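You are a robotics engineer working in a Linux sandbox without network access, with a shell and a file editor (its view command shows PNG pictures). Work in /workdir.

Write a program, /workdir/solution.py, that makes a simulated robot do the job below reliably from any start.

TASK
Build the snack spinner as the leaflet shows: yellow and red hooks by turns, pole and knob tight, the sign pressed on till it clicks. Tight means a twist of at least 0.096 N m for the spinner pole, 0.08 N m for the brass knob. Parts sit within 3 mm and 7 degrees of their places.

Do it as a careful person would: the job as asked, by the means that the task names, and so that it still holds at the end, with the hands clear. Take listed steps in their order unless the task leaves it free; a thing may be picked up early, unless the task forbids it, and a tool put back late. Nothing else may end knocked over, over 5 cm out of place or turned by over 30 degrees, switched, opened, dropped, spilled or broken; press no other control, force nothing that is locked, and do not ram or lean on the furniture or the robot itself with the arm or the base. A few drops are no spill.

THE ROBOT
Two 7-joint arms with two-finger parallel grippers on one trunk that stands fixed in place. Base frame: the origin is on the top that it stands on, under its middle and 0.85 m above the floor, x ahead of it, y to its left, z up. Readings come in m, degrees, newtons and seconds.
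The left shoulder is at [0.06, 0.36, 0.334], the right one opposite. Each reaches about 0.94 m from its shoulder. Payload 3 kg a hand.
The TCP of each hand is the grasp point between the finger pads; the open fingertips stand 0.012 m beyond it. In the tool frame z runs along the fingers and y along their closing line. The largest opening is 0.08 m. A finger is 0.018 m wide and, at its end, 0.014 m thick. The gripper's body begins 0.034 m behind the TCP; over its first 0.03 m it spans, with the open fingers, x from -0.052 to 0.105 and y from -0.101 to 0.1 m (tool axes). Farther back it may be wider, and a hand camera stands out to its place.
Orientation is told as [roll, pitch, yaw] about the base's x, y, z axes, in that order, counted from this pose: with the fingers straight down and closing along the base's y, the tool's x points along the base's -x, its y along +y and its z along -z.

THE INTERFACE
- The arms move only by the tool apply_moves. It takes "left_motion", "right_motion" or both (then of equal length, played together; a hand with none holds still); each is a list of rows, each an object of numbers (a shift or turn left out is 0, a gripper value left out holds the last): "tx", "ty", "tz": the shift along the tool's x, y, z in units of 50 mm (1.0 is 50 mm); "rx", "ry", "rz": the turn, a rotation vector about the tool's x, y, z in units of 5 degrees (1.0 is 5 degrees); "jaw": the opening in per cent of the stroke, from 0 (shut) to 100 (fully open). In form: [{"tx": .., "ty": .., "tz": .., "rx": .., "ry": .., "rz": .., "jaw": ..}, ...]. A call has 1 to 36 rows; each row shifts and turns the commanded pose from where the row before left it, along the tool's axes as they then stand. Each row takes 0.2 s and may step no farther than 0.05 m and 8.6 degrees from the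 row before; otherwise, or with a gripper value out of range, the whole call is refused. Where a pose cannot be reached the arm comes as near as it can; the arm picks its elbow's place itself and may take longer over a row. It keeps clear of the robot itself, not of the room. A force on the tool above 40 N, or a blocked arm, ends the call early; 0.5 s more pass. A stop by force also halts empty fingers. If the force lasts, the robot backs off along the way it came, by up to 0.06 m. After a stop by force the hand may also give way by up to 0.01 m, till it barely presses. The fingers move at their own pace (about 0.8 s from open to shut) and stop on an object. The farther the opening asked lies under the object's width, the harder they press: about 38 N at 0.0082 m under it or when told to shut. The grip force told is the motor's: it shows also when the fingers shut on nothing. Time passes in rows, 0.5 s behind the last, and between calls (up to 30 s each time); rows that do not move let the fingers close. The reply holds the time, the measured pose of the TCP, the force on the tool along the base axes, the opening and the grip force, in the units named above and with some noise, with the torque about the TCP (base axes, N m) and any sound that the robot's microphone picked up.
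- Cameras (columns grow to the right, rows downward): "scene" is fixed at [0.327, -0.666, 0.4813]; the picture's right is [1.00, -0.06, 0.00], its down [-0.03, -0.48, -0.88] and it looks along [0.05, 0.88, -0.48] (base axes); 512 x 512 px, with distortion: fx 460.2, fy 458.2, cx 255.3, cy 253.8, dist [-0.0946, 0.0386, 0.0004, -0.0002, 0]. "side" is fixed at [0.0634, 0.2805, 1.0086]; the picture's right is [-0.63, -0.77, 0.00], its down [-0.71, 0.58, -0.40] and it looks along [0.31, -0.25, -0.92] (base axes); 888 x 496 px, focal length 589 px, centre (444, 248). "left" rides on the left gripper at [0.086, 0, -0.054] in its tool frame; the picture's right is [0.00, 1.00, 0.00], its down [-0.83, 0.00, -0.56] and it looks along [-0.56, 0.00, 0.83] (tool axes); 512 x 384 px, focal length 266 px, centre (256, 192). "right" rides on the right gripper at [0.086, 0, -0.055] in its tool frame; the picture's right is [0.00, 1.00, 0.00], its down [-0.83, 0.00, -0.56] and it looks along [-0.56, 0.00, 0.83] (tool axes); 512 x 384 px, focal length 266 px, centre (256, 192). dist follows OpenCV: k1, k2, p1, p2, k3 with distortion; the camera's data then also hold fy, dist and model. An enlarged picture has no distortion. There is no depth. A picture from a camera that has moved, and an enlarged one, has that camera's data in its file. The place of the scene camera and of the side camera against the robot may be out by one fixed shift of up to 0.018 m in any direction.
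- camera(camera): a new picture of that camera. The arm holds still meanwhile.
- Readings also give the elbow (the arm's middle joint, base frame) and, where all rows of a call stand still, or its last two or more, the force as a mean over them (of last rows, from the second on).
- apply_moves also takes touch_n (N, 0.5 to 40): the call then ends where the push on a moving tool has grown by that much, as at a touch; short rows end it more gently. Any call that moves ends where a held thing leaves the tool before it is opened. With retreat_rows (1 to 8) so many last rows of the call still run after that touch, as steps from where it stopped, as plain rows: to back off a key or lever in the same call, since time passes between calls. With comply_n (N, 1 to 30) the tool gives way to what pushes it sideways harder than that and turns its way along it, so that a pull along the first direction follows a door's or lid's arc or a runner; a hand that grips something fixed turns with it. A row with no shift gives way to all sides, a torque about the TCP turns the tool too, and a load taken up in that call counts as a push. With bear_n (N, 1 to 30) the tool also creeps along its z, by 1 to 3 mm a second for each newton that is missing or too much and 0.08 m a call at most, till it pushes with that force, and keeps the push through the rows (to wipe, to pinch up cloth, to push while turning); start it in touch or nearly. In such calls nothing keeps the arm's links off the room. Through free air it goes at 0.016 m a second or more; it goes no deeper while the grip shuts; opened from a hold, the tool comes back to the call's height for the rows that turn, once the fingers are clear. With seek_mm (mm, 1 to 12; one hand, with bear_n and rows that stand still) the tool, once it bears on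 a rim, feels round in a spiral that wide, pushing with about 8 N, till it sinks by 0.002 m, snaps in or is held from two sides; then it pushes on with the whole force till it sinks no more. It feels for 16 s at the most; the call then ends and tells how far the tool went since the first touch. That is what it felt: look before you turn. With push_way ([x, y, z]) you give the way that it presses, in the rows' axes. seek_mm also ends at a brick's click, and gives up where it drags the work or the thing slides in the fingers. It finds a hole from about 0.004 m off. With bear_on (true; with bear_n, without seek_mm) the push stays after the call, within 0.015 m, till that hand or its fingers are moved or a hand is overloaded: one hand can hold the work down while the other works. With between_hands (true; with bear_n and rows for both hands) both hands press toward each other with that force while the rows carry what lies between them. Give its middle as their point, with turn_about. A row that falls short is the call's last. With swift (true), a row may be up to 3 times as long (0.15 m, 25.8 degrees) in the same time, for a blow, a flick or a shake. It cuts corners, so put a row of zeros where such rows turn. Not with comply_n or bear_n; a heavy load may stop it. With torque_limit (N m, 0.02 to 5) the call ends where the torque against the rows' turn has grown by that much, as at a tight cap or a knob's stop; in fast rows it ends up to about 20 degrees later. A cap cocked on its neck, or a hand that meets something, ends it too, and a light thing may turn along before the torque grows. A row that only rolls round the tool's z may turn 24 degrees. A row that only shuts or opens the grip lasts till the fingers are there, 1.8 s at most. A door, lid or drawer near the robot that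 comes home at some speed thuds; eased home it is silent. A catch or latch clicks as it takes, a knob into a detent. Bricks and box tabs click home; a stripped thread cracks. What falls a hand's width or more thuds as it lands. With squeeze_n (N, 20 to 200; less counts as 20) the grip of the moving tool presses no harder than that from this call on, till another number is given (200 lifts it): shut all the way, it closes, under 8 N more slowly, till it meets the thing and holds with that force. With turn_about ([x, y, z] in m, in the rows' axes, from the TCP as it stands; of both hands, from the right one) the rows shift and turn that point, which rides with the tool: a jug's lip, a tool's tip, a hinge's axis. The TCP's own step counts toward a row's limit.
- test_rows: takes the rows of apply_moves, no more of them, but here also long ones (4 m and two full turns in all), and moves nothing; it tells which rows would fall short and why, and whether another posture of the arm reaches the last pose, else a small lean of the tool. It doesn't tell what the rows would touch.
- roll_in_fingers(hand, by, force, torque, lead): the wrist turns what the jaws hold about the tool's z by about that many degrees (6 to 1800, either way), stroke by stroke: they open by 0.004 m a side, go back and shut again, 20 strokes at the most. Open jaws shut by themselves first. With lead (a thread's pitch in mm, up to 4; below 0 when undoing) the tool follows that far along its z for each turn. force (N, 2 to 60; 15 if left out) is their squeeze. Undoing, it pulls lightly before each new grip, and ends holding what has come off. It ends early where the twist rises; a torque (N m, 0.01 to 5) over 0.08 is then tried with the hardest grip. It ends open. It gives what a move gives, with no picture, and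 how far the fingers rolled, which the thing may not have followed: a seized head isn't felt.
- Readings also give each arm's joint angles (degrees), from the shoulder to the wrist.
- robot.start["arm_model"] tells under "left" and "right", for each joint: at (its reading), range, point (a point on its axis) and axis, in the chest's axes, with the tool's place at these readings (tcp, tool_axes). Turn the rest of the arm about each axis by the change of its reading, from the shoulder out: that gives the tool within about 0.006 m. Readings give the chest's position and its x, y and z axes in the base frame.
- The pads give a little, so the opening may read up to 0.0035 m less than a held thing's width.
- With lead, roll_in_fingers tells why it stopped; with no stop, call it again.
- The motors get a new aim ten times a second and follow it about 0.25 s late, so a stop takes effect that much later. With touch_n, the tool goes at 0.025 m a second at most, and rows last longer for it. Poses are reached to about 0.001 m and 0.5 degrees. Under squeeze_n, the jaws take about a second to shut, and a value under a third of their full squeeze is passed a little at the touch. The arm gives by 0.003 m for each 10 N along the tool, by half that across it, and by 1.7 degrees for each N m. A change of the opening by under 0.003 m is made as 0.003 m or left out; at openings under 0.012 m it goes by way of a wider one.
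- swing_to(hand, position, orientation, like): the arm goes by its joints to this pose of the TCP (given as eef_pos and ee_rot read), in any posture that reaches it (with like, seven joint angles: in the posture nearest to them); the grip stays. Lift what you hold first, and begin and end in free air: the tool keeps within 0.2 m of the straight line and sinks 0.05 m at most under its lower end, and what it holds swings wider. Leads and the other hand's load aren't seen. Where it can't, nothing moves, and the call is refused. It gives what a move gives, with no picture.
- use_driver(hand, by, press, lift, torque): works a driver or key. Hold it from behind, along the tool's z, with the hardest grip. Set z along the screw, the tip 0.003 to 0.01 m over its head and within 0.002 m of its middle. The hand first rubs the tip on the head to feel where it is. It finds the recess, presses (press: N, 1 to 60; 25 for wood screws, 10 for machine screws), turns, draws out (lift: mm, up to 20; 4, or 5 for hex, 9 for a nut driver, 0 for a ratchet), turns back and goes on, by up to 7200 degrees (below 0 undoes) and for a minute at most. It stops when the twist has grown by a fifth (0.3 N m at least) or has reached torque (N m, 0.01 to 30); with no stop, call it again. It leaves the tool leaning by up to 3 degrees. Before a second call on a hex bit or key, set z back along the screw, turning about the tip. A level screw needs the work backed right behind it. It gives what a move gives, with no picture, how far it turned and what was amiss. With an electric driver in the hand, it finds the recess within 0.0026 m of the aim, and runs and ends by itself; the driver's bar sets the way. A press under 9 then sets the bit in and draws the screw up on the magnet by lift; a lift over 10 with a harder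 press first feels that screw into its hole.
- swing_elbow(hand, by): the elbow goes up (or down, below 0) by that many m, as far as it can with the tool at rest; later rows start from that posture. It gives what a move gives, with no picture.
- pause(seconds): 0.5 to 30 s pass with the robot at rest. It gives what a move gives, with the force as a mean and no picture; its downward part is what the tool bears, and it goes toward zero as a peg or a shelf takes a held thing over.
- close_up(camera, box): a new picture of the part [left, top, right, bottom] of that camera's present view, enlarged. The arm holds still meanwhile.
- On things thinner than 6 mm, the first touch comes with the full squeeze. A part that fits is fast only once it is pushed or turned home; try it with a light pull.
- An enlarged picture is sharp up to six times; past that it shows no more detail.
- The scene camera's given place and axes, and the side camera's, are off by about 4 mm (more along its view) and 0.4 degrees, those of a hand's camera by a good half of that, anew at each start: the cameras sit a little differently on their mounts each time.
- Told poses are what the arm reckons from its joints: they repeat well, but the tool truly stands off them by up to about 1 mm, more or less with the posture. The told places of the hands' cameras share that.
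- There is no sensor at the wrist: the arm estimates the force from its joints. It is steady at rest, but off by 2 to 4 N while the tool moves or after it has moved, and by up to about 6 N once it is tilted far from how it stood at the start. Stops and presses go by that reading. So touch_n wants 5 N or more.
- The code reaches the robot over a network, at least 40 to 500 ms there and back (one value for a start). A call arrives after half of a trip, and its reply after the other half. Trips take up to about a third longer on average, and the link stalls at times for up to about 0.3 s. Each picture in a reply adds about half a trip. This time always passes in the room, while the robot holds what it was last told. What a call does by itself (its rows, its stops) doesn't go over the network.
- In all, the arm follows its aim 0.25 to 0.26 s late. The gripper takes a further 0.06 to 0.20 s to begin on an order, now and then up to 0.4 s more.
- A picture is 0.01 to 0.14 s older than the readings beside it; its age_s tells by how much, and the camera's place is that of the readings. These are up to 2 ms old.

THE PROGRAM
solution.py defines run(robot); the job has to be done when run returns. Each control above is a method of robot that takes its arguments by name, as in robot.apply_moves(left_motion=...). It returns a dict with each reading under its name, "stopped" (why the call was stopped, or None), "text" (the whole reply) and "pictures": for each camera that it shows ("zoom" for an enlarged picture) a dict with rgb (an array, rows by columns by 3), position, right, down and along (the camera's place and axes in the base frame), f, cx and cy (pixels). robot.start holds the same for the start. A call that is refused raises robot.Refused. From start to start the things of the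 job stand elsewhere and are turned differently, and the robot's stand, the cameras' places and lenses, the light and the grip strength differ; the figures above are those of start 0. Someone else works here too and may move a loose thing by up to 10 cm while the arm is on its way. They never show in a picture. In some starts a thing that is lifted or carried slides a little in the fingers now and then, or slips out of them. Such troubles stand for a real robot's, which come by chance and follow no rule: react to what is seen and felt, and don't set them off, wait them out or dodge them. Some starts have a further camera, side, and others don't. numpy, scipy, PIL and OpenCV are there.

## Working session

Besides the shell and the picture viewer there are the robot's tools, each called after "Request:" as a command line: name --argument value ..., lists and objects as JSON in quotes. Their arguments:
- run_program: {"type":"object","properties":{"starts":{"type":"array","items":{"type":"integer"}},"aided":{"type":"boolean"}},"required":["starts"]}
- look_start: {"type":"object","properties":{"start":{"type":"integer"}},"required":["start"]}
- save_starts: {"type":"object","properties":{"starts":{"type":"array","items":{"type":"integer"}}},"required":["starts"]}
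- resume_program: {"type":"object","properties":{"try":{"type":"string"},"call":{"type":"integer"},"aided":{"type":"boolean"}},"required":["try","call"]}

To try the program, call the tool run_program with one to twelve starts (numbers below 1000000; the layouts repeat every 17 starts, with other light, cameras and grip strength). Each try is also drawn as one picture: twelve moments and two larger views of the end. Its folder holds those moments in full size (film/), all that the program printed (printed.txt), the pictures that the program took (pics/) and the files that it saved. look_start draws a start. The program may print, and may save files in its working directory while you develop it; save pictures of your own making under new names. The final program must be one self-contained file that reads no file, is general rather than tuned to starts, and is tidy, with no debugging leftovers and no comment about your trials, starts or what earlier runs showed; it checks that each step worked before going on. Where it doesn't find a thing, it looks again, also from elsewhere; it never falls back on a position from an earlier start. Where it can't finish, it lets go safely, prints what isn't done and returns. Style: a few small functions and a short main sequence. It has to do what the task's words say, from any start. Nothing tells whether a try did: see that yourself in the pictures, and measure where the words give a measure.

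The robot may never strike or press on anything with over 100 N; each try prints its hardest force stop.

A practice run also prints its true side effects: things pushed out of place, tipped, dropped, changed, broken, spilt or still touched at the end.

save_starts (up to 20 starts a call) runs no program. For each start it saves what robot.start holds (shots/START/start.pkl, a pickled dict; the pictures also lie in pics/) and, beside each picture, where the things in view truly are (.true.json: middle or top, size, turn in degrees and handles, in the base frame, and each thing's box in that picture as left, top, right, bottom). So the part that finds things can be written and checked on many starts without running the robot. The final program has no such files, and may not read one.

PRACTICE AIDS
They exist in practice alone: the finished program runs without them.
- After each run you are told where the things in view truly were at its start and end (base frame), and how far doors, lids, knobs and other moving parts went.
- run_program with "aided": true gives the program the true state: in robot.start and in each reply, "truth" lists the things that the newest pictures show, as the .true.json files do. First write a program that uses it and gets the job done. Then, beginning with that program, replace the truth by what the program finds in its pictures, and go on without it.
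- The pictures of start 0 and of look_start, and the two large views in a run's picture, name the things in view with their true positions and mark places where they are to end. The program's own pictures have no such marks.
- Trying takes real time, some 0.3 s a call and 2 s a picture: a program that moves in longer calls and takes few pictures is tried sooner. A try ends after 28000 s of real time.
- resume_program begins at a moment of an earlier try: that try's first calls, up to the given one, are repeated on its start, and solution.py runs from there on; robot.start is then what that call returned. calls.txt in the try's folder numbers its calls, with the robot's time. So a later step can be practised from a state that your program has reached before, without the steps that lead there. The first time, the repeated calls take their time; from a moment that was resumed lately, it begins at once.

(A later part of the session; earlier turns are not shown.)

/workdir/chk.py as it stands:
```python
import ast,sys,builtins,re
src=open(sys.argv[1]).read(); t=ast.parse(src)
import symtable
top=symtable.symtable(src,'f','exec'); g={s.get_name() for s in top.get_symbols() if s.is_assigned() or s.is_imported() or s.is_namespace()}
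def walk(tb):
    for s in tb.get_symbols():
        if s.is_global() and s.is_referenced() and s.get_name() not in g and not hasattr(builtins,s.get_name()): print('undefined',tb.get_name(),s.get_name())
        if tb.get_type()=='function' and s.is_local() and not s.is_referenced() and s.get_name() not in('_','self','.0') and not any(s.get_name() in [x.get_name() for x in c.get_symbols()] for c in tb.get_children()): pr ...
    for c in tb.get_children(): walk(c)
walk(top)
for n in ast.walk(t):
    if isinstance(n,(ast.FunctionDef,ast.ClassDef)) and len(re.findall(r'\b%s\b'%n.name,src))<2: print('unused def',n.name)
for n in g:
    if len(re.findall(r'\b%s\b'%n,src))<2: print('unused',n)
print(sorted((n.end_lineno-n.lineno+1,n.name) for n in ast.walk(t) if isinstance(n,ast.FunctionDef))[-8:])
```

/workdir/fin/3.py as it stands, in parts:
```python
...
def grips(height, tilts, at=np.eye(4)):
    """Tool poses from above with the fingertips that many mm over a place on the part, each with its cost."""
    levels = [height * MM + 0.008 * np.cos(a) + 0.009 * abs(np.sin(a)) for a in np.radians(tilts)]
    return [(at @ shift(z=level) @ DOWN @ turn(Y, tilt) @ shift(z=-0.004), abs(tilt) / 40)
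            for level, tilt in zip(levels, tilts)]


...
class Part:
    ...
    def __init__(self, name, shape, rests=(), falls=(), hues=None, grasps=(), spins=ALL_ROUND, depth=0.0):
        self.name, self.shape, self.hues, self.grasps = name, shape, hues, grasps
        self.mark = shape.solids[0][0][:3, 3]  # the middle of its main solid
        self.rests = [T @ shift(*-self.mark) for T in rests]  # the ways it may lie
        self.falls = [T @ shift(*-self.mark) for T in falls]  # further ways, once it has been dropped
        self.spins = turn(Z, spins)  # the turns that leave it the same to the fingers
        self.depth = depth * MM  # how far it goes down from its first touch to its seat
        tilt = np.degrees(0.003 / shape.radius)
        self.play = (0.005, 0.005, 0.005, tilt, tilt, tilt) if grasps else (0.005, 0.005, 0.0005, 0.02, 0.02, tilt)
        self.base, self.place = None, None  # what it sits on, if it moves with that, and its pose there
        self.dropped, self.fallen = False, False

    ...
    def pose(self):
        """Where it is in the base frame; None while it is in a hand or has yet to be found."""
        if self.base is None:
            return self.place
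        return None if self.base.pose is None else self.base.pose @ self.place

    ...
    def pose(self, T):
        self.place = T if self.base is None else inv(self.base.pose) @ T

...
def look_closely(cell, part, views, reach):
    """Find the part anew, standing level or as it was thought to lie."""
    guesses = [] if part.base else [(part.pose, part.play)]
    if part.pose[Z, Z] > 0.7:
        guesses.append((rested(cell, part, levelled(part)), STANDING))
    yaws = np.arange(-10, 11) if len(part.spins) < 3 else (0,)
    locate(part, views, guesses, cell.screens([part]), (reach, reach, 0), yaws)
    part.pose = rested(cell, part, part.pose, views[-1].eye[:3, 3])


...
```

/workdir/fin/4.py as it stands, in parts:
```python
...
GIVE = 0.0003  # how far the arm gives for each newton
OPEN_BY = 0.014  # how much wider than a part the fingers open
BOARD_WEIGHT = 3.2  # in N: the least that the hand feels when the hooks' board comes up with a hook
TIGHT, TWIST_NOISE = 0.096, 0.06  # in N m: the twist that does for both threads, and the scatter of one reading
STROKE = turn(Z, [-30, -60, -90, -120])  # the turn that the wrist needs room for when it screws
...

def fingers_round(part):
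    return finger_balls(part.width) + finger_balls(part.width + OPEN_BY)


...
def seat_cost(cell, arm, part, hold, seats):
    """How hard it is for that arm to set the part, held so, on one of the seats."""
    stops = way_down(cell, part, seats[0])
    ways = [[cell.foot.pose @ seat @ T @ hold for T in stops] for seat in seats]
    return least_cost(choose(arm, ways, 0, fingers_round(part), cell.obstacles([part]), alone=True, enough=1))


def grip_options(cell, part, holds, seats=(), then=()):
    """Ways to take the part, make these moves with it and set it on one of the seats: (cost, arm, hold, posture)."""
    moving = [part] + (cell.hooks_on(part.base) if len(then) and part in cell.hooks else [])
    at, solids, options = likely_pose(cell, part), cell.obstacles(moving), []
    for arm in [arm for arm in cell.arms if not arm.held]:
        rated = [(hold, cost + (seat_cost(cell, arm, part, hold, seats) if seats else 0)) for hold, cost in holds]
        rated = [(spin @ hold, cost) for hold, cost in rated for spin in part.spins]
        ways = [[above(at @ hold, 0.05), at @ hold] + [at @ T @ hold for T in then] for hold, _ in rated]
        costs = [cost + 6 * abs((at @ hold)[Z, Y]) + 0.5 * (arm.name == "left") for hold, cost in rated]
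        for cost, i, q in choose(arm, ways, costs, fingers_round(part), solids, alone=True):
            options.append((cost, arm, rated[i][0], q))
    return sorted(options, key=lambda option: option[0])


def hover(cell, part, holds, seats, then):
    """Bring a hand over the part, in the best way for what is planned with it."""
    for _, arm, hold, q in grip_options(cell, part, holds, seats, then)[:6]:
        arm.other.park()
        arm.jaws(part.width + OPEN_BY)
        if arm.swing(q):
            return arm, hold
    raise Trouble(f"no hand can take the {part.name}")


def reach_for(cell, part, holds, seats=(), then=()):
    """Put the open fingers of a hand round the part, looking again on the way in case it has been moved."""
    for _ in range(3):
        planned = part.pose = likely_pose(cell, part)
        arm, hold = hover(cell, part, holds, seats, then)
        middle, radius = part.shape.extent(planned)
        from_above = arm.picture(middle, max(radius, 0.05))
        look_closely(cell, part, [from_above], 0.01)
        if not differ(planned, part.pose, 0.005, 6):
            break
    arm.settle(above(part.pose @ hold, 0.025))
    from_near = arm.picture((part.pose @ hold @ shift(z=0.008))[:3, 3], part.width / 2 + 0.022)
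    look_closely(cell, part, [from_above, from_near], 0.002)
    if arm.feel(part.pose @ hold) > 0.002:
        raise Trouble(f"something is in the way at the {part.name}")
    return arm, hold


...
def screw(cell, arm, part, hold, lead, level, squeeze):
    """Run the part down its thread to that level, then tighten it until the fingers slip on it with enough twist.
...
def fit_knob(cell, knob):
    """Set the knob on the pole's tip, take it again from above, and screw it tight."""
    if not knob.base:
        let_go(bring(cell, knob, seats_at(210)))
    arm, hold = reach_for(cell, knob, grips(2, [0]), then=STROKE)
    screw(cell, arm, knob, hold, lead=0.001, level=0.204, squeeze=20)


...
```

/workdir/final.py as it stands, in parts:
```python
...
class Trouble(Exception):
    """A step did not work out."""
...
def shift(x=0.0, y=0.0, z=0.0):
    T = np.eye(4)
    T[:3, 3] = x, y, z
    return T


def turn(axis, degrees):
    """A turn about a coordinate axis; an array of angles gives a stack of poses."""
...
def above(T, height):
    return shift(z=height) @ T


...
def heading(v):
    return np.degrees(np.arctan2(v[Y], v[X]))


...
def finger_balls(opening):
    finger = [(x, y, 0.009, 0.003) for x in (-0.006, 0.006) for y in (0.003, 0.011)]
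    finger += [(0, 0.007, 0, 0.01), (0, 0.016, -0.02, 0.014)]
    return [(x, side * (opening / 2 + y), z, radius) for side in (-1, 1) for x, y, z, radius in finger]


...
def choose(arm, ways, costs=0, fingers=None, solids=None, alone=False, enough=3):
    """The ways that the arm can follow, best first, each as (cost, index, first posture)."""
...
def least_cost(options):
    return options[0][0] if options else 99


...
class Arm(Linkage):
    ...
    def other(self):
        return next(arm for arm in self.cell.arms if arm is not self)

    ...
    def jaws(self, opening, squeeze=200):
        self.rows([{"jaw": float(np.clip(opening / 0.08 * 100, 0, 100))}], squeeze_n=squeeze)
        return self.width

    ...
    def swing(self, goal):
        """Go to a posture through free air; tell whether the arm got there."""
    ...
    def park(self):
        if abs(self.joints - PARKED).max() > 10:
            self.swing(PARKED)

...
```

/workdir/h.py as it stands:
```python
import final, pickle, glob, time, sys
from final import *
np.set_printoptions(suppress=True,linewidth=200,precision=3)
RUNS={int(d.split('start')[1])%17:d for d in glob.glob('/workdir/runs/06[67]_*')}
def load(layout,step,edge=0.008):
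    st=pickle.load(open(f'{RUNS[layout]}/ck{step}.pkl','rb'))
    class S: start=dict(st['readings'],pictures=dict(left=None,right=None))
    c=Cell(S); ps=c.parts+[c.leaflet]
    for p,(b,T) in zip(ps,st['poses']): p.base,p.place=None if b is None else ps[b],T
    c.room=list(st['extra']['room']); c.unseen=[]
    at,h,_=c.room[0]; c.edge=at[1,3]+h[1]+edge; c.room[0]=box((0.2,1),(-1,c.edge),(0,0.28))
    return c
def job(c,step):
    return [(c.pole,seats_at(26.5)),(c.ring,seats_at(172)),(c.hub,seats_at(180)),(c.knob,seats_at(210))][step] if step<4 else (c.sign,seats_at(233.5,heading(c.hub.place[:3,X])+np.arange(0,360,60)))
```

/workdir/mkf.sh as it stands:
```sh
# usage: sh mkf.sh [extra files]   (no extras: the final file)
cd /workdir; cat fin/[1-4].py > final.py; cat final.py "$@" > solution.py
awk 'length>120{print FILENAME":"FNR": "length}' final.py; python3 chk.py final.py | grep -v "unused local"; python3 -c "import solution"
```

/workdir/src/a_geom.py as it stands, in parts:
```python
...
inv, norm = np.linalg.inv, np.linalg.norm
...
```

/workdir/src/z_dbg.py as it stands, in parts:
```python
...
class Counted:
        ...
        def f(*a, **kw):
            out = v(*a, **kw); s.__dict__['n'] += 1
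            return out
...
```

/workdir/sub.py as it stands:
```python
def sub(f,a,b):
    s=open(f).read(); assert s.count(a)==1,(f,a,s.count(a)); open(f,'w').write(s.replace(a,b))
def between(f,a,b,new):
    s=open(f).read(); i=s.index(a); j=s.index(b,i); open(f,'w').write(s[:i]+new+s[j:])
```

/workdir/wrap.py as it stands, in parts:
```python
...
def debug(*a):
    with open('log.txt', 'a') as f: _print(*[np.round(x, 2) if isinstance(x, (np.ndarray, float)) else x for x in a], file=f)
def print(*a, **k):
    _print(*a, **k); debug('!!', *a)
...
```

```bash
cd /workdir && python3 - <<'EOF'
from sub import *
sub('fin/4.py','''OPEN_BY = 0.014  # how much wider than a part the fingers open
''','''OPEN_BY, BARELY_OPEN = 0.014, 0.006  # how much wider than a part the fingers open: as a rule, and where it is cramped
''')
sub('fin/4.py','''def fingers_round(part):
    return finger_balls(part.width) + finger_balls(part.width + OPEN_BY)
''','''def fingers_round(part, leeway=OPEN_BY):
    return finger_balls(part.width) + finger_balls(part.width + leeway)
''')
sub('fin/4.py','def grip_options(cell, part, holds, seats=(), then=()):','def grip_options(cell, part, holds, seats=(), then=(), leeway=OPEN_BY):')
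sub('fin/4.py','costs, fingers_round(part), solids, alone=True)','costs, fingers_round(part, leeway), solids, alone=True)')
between('fin/4.py','def hover(','def reach_for(','''def varied(part, holds):
    """These grips and those a few degrees off them."""
    spins, tilts = turn(Z, [-5, 0, 5] if part.is_round else [0]), turn(Y, [-5, 0, 5])
    return [(spin @ hold @ tilt, cost) for hold, cost in holds for spin in spins for tilt in tilts]


def hover(cell, part, holds, seats, then):
    """Bring a hand over the part, in the best way for what is planned with it."""
    for tried, leeway in (holds, OPEN_BY), (varied(part, holds), BARELY_OPEN):
        for _, arm, hold, q in grip_options(cell, part, tried, seats, then, leeway)[:6]:
            arm.other.park()
            arm.jaws(part.width + leeway)
            if arm.swing(q):
                return arm, hold
    raise Trouble(f"no hand can take the {part.name}")


''')
sub('fin/3.py','''        self.spins = turn(Z, spins)  # the turns that leave it the same to the fingers
''','''        self.spins, self.is_round = turn(Z, spins), len(spins) > 2  # the turns that leave it the same to the fingers
''')
sub('fin/3.py','yaws = np.arange(-10, 11) if len(part.spins) < 3 else (0,)','yaws = (0,) if part.is_round else np.arange(-10, 11)')
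EOF
sh mkf.sh wrap.py; cat > h3.py <<'EOF'
from h import *
rng=np.random.default_rng(1)
for L,step in eval(sys.argv[1]):
    out=[]
    for k in range(8):
        c=load(L,step,0.008+rng.normal(0,0.003)); p,s=job(c,step)
        p.pose=shift(*rng.normal(0,0.0015,2))@p.pose
        D=shift(*rng.normal(0,0.0015,2))@c.sign.pose@turn(Z,rng.normal(0,1))@inv(c.sign.pose)
        c.sign.pose=D@c.sign.pose; c.part_board.pose=shift(*(D@c.part_board.pose)[:2,3])@turn(Z,heading((D@c.part_board.pose)[:3,0]))
        a=least_cost(grip_options(c,p,p.holds,s)); t=time.time()
        out.append('%.1f'%a if a<50 else '-/%.1f(%.0fs)'%(least_cost(grip_options(c,p,varied(p,p.holds),s,(),BARELY_OPEN)),time.time()-t))
    print(L,p.name,*out,flush=True)
EOF
(python3 h3.py "[(1,1),(13,1),(9,1),(10,1)]" &  python3 h3.py "[(12,3),(4,3),(16,3),(0,3)]"; wait)
```

```text
[(18, 'take'), (19, 'scan'), (20, 'fit'), (20, 'line_up'), (21, '__init__'), (21, 'postures'), (23, 'hand_over'), (25, 'route')]
1 bearing ring 9.4 9.7 9.3 9.0 9.3 9.1 -/99.0(10s) 9.6
13 bearing ring 9.3 -/99.0(13s) 9.1 9.0 -/8.7(14s) -/99.0(14s) 9.2 9.4
9 bearing ring 7.0 7.4 7.0 7.2 7.7 6.7 6.9 7.3
10 bearing ring 7.4 7.3 9.3 7.6 7.2 7.6 8.6 7.5
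12 brass knob -/3.7(23s) 8.1 -/3.7(22s) 8.0 7.4 -/4.1(25s) 8.1 -/3.7(23s)
4 brass knob 3.0 6.3 2.9 2.7 3.0 4.7 4.6 2.3
16 brass knob 4.6 4.6 4.5 4.4 6.5 4.4 4.6 6.5
0 brass knob 4.4 4.3 4.4 4.6 4.5 4.6 4.5 4.4
```

```bash
cd /workdir && python3 - <<'EOF'
from sub import *
between('fin/4.py','    for arm in [arm for arm in cell.arms if not arm.held]:\n        rated','def hover(','''    for arm, (hold, cost) in itertools.product([arm for arm in cell.arms if not arm.held], holds):
        spun = part.spins @ hold
        ways = [[above(at @ T, 0.05), at @ T] + [at @ move @ T for move in then] for T in spun]
        costs = cost + 6 * abs((at @ spun)[:, Z, Y]) + 0.5 * (arm.name == "left")
        found = choose(arm, ways, costs, fingers_round(part, leeway), solids, alone=True, enough=1)
        seating = seat_cost(cell, arm, part, hold, seats) if found and seats else 0
        options += [(taking + seating, arm, spun[i], q) for taking, i, q in found[:3] if seating < 50]
    return sorted(options, key=lambda option: option[0])


def varied(part, holds):
    """These grips and those a few degrees and millimetres off them."""
    spins = turn(Z, [-5, 0, 5] if part.is_round else [0])
    return [(spin @ hold @ turn(Y, tilt) @ shift(x), cost + 200 * abs(x))
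            for hold, cost in holds for spin in spins for tilt in (-5, 0, 5) for x in (-0.004, 0, 0.004)]


''')
sub('fin/4.py','''    arm, hold = reach_for(cell, knob, grips(2, [0]), then=STROKE)
    screw(cell, arm, knob, hold, lead''','''    holds = grips(2, [0])
    arm, _ = reach_for(cell, knob, holds, then=STROKE)
    screw(cell, arm, knob, holds[0][0], lead''')
EOF
sh mkf.sh wrap.py; sed -i 's/range(8)/range(int(sys.argv[2]))/' h3.py; (python3 h3.py "[(1,1),(9,1)]" 24 &  python3 h3.py "[(13,1),(12,3)]" 16; wait)
```

```text
[(18, 'take'), (19, 'scan'), (20, 'fit'), (20, 'line_up'), (21, '__init__'), (21, 'postures'), (23, 'hand_over'), (25, 'route')]
13 bearing ring 9.1 8.9 8.7 8.4 6.6 8.0 -/9.4(9s) 8.9 9.3 -/10.1(5s) 9.1 9.0 -/8.7(9s) -/9.7(6s) 9.2 9.4
1 bearing ring 9.4 9.7 9.3 9.0 9.3 9.1 -/8.5(6s) 9.6 9.4 -/8.8(7s) 9.1 8.5 -/8.6(5s) -/9.0(5s) 9.0 9.2 9.1 -/9.1(5s) 9.3 -/8.3(6s) 7.9 9.3 -/8.4(6s) 9.1
9 bearing ring 7.3 6.8 7.0 7.1 7.1 6.5 7.2 6.9 7.0 7.1 7.4 7.1 7.1 7.0 7.0 7.3 6.6 7.1 7.2 7.2 7.2 7.3 7.2 7.1
12 brass knob -/3.4(25s) 8.0 -/3.4(23s) -/3.3(26s) -/5.0(20s) 8.0 -/3.1(28s) 5.5 -/3.7(19s) -/3.2(31s) -/2.7(25s) 7.9 8.1 7.8 -/4.4(16s) -/3.3(29s)
```

```bash
cd /workdir && cat > e14.py <<'EOF'

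@wrap
def _grip_options(old, cell, part, holds, seats=(), then=(), leeway=OPEN_BY):
    if len(seats) and part in (cell.ring, cell.knob, cell.hub):
        if leeway == OPEN_BY: return []
        holds = [h for k, h in enumerate(holds) if k % 3 != 1]
    r = old(cell, part, holds, seats, then, leeway)
    if r: debug('options', part.name, float(r[0][0]), inv(r[0][2])[:3, 3] * 1000, np.degrees(np.arcsin(r[0][2][2, 0])))
    return r
@wrap
def _hang(old, *a): raise SystemExit
_run = run
def run(robot):
    try: _run(robot)
    except SystemExit: pass
EOF
sh mkf.sh wrap.py e14.py
```

```text
[(18, 'take'), (19, 'scan'), (20, 'fit'), (20, 'line_up'), (21, '__init__'), (21, 'postures'), (23, 'hand_over'), (25, 'route')]
```

Request:
run_program --starts '[103,81,80]'

```text
start 103: the program ran to its end; ended at 814 s after 615 calls; force stops 0; side effects: none; picture: runs/070_start103/film.png
truly, at the start (base frame, m): spinner foot middle [0.318, 0.19, 0.018], turned -133.0 degrees; bearing ring middle [0.436, -0.129, 0.004], turned 89.0 degrees; spinner hub middle [0.354, -0.007, 0.021], turned -93.0 degrees; yellow hook middle [0.242, 0.452, 0.023], turned -89.0 degrees; yellow hook middle [0.282, 0.452, 0.023], turned -89.0 degrees; red hook middle [0.322, 0.453, 0.023], turned -89.0 degrees; red hook middle [0.362, 0.453, 0.023], turned -89.0 degrees; yellow hook middle [0.402, 0.454, 0.023], turned -89.0 degrees; red hook middle [0.442, 0.454, 0.023], turned -89.0 degrees; spinner pole middle [0.381, -0.078, 0.106], turned -93.0 degrees; brass knob middle [0.292, -0.096, 0.023], turned -43.0 degrees; snack sign middle [0.443, -0.036, 0.042], turned -93.0 degrees; spinner leaflet middle [0.638, 0.128, 0.133], turned -90.0 degrees; hook board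 middle [0.342, 0.449, 0.011], turned -89.0 degrees; crown cap middle [0.49, -0.243, 0.273], turned -52.0 degrees; bean packet middle [0.18, 0.69, 0.06], turned -90.0 degrees
truly, at the end (base frame, m): spinner foot middle [0.318, 0.19, 0.018], turned -133.0 degrees; bearing ring middle [0.317, 0.19, 0.176], turned 71.0 degrees; spinner hub middle [0.317, 0.19, 0.191], turned 107.0 degrees; yellow hook middle [0.242, 0.452, 0.023], turned -89.0 degrees; yellow hook middle [0.282, 0.452, 0.023], turned -89.0 degrees; red hook middle [0.322, 0.453, 0.023], turned -89.0 degrees; red hook middle [0.362, 0.453, 0.023], turned -89.0 degrees; yellow hook middle [0.402, 0.454, 0.023], turned -89.0 degrees; red hook middle [0.442, 0.454, 0.023], turned -89.0 degrees; spinner pole middle [0.318, 0.19, 0.118], turned -92.0 degrees; brass knob middle [0.318, 0.19, 0.224], turned -9.0 degrees; snack sign middle [0.443, -0.036, 0.042], turned -93.0 degrees; crown cap middle [0.421, -0.385, 0.273], turned -98.0 degrees; crown cap middle [0.392, -0.251, 0.273], turned -76.0 degrees; crown cap middle [0.513, -0.363, 0.273], turned -112.0 degrees; crown cap middle [0.49, -0.243, 0.273], turned -52.0 degrees
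truly, parts that move: ring pull turns from 0 (shut) to 85 (open) degrees: -0 at the start, -0 to -0 on the way, -0 at the end

start 81: the program ran to its end; ended at 914 s after 688 calls; force stops 0; side effects: none; picture: runs/070_start81/film.png
truly, at the start (base frame, m): spinner foot middle [0.354, 0.152, 0.018], turned 176.0 degrees; bearing ring middle [0.484, -0.209, 0.004], turned 55.0 degrees; spinner hub middle [0.377, -0.067, 0.021], turned 171.0 degrees; yellow hook middle [0.245, 0.354, 0.023], turned -90.0 degrees; yellow hook middle [0.285, 0.354, 0.023], turned -90.0 degrees; red hook middle [0.325, 0.354, 0.023], turned -90.0 degrees; red hook middle [0.365, 0.354, 0.023], turned -90.0 degrees; yellow hook middle [0.405, 0.354, 0.023], turned -90.0 degrees; red hook middle [0.445, 0.354, 0.023], turned -90.0 degrees; spinner pole middle [0.375, -0.185, 0.106], turned -90.0 degrees; brass knob middle [0.155, -0.126, 0.013], turned -2.0 degrees; snack sign middle [0.435, -0.14, 0.042], turned -90.0 degrees; spinner leaflet middle [0.626, 0.029, 0.133], turned -91.0 degrees; right curtain middle [0.175, 0.723, 0.359], slid to 0.6446 (shut 0.0, open 0.806); crown cap middle [0.49, -0.343, 0.273], turned -52.0 degrees; hook board middle [0.345, 0.35, 0.011], turned -90.0 degrees
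truly, at the end (base frame, m): spinner foot middle [0.354, 0.152, 0.018], turned 176.0 degrees; spinner hub middle [0.353, 0.153, 0.191], turned 176.0 degrees; yellow hook middle [0.245, 0.354, 0.023], turned -90.0 degrees; yellow hook middle [0.285, 0.354, 0.023], turned -90.0 degrees; red hook middle [0.325, 0.354, 0.023], turned -90.0 degrees; red hook middle [0.365, 0.354, 0.023], turned -90.0 degrees; yellow hook middle [0.405, 0.354, 0.023], turned -90.0 degrees; red hook middle [0.445, 0.354, 0.023], turned -90.0 degrees; spinner pole middle [0.354, 0.152, 0.118], turned -90.0 degrees; brass knob middle [0.354, 0.152, 0.224], turned 105.0 degrees; snack sign middle [0.435, -0.14, 0.042], turned -90.0 degrees; crown cap middle [0.392, -0.351, 0.273], turned -76.0 degrees; crown cap middle [0.421, -0.485, 0.273], turned -98.0 degrees; crown cap middle [0.49, -0.343, 0.273], turned -52.0 degrees; crown cap middle [0.513, -0.463, 0.273], turned -112.0 degrees
truly, parts that move: right curtain slides from 0 (shut) to 806 (open) mm: 644.6 at the start, 644.6 to 644.6 on the way, 644.6 at the end; ring pull turns from 0 (shut) to 85 (open) degrees: -0 at the start, -0 to -0 on the way, -0 at the end

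start 80: the program ran to its end; ended at 847 s after 551 calls; force stops 0; side effects: none; picture: runs/070_start80/film.png
truly, at the start (base frame, m): spinner foot middle [0.37, 0.094, 0.018], turned -23.0 degrees; bearing ring middle [0.248, -0.051, 0.004], turned 32.0 degrees; spinner hub middle [0.348, -0.11, 0.021], turned 22.0 degrees; yellow hook middle [0.265, 0.36, 0.023], turned -95.0 degrees; yellow hook middle [0.305, 0.357, 0.023], turned -95.0 degrees; red hook middle [0.344, 0.354, 0.023], turned -95.0 degrees; red hook middle [0.384, 0.35, 0.023], turned -95.0 degrees; yellow hook middle [0.424, 0.347, 0.023], turned -95.0 degrees; red hook middle [0.464, 0.344, 0.023], turned -95.0 degrees; spinner pole middle [0.366, -0.222, 0.106], turned -98.0 degrees; brass knob middle [0.289, -0.207, 0.023], turned 50.0 degrees; snack sign middle [0.431, -0.185, 0.042], turned -98.0 degrees; spinner leaflet middle [0.63, 0.058, 0.133], turned -88.0 degrees; right curtain middle [0.176, 0.723, 0.359], slid to 0.6446 (shut 0.0, open 0.806); hook board middle [0.364, 0.348, 0.011], turned -95.0 degrees; bean packet middle [0.18, 0.59, 0.06], turned -90.0 degrees
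truly, at the end (base frame, m): spinner foot middle [0.37, 0.094, 0.018], turned -23.0 degrees; bearing ring middle [0.369, 0.094, 0.176], turned 4.0 degrees; spinner hub middle [0.369, 0.095, 0.191], turned 9.0 degrees; yellow hook middle [0.265, 0.36, 0.023], turned -95.0 degrees; yellow hook middle [0.305, 0.357, 0.023], turned -95.0 degrees; red hook middle [0.344, 0.354, 0.023], turned -95.0 degrees; red hook middle [0.384, 0.35, 0.023], turned -95.0 degrees; yellow hook middle [0.424, 0.347, 0.023], turned -95.0 degrees; red hook middle [0.464, 0.344, 0.023], turned -95.0 degrees; spinner pole middle [0.37, 0.094, 0.118], turned -66.0 degrees; brass knob middle [0.37, 0.094, 0.224], turned -6.0 degrees; snack sign middle [0.431, -0.185, 0.042], turned -98.0 degrees; crown cap middle [0.392, -0.351, 0.273], turned -76.0 degrees; crown cap middle [0.421, -0.485, 0.273], turned -98.0 degrees; crown cap middle [0.49, -0.343, 0.273], turned -52.0 degrees; crown cap middle [0.513, -0.463, 0.273], turned -112.0 degrees
truly, parts that move: right curtain slides from 0 (shut) to 806 (open) mm: 644.6 at the start, 644.6 to 644.6 on the way, 644.6 at the end; ring pull turns from 0 (shut) to 85 (open) degrees: -0 at the start, -0 to -0 on the way, -0 at the end
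```

```bash
cd /workdir && for s in 103 81 80; do echo == $s; grep "^options\|^grip\|held\|down\|event\|^!!" runs/070_start$s/log.txt | cut -c1-150 | sed -n 6,40p; done
```

```text
== 103
options bearing ring 12.18 [-5.66  0.   15.37] 10.0
grip bearing ring left [ 53.  33.   1. 114. -24.  32.  16.] t 319.4
options bearing ring 7.82 [ 5.66  0.   15.37] -10.0
grip bearing ring left [ 44.  34.   8. 118.  -4.  20. -16.] t 329.3
  held bearing ring 0.61 [-0.24 -0.18 -0.42] [ 0.3 -0.3 -0.3] k34
  held bearing ring 0.75 [-0.34  0.17 -0.  ] [-0.3  0.3  0.3] k38
  down 0.1 left t=376 [315.2 189.4 188.3] F [0.9 0.6 2.5] w 24.8 g 29.5 | None
options hub 3.25 [-5.39  0.   15.94] 5.0
grip hub right [ 41.  16.   8. 143.   0.  26.  32.] t 404.1
  held hub 0.83 [ 0.37 -0.13 -0.47] [ 0.  -0.3 -0.2] k51
  held hub 0.84 [ 0.16 -0.11 -0.41] [-0.   0.2 -0.1] k55
  down -0.2 right t=451 [320.8 188.  196.5] F [0.9 0.7 3.4] w 57.0 g 28.7 | None
options brass knob 3.44 [12.28  0.    8.76] -80.0
grip brass knob left [ 47.  22.  15. 131.  -6.  34.  24.] t 497.5
  held brass knob 0.63 [0.32 0.32 0.07] [-0.1 -0.3  0.9] k68
  held brass knob 0.48 [0.02 0.05 0.02] [ 0.  -0.5 -0.3] k72
  down 4.2 left t=538 [324.6 187.8 228.8] F [ 3.1 -0.2  0.4] w 25.2 g 29.1 | None
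  down 0.3 left t=546 [323.4 191.7 224. ] F [ 1.3  0.2 -1.5] w 25.2 g 29.0 | None
options brass knob 0.7 [ 0.  0. 14.] -0.0
grip brass knob right [   8.   27.   64.  108.  -28.   62. -114.] t 559.5
== 81
options bearing ring 9.45 [-2.34  0.   15.37] -10.0
grip bearing ring right [ 63.  21. -34. 150.  25.   8.  32.] t 417.2
  held bearing ring 0.68 [ 0.22 -0.09 -0.1 ] [-0.1 -0.4  0.1] k33
  held bearing ring 0.6 [ 0.06 -0.03 -0.11] [-0.   0.1  0. ] k37
  down 0.1 right t=464 [354.3 147.5 187.1] F [ 0.7 -1.8  5.5] w 24.3 g 33.5 | None
options hub 3.07 [-4. -0. 16.] -0.0
grip hub right [  40.   13.    2.  149.   -2.   18. -137.] t 489.9
  held hub 0.78 [ 0.65 -0.21 -0.12] [-0.3  0.2  0.7] k50
  held hub 0.8 [ 0.07  0.22 -0.08] [0.1 0.1 0.3] k54
  down -0.1 right t=541 [353.6 149.7 196.5] F [ 0.9 -0.9  3. ] w 56.9 g 33.7 | None
options brass knob 2.72 [11.02  0.   12.74] -65.0
grip brass knob right [ -5.  -1.  76. 165. -11.  41.  -9.] t 578.9
options brass knob 2.78 [11.02  0.   12.74] -65.0
grip brass knob right [ -5.   4.  74. 166. -20.  40.  -2.] t 610.8
  held brass knob 0.58 [ 0.09  0.13 -0.38] [ 0.  -0.3 -0.6] k68
  held brass knob 0.57 [ 0.01 -0.05 -0.65] [ 0.  -0.1  0.1] k72
  down 4.5 right t=646 [355.9 145.6 229.7] F [-1.4 -2.2  6.1] w 25.3 g 34.5 | None
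  down 0.3 right t=655 [358.7 149.3 225.1] F [ 0.1 -1.4  3. ] w 25.2 g 34.5 | None
options brass knob 0.6 [ 0.  0. 14.] -0.0
grip brass knob right [  0.  23.  66. 113. -24.  60. -74.] t 663.4
== 80
options bearing ring 4.94 [-11.76   0.    14.57] 35.0
grip bearing ring right [ 54.  18.  10. 140. -21.  57.  -8.] t 329.7
  held bearing ring 0.6 [-0.02  0.25  0.61] [-0.1  0.6 -0.4] k33
  held bearing ring 0.68 [-0.32 -0.02 -0.45] [0.  0.1 0. ] k37
  down 0.0 right t=390 [368.2  95.3 191.1] F [-2.8 -0.8  7.1] w 24.6 g 38.6 | None
options hub 2.97 [-9.16  0.   17.19] 20.0
grip hub right [ 28.  10.  15. 150. -32.  37. -25.] t 415.2
  held hub 0.8 [-0.79  0.1  -0.21] [-0.2  0.1 -0.4] k50
  held hub 0.82 [ 0.11 -0.14  0.27] [-0.1 -0.  -0. ] k54
  down -0.4 right t=475 [366.6  94.7 199.3] F [-1.5  0.   4.9] w 56.8 g 37.4 | None
options brass knob 3.22 [ 9.86  0.   14.  ] -60.0
grip brass knob right [ -5.   6.  40. 158. -14.  50.  -2.] t 508.3
  held brass knob 0.53 [-0.16  0.07 -0.37] [-0.   0.3 -0.1] k67
  held brass knob 0.55 [0.5  0.08 0.8 ] [-0.  -0.  -0.2] k71
  down 3.1 right t=554 [375.2  88.1 228.9] F [-0.6  4.3  5.5] w 25.3 g 37.4 | None
  down 0.3 right t=565 [376.2  92.7 224.3] F [-3.5  3.   2.7] w 25.3 g 37.9 | None
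options brass knob 0.46 [ 0.  0. 14.] -0.0
grip brass knob right [   4.    7.   53.  122.   -6.   54. -105.] t 573.3
```

```bash
cd /workdir && sh mkf.sh wrap.py && cp -r fin old/fin_071
```

```text
[(18, 'take'), (19, 'scan'), (20, 'fit'), (20, 'line_up'), (21, '__init__'), (21, 'postures'), (23, 'hand_over'), (25, 'route')]
```

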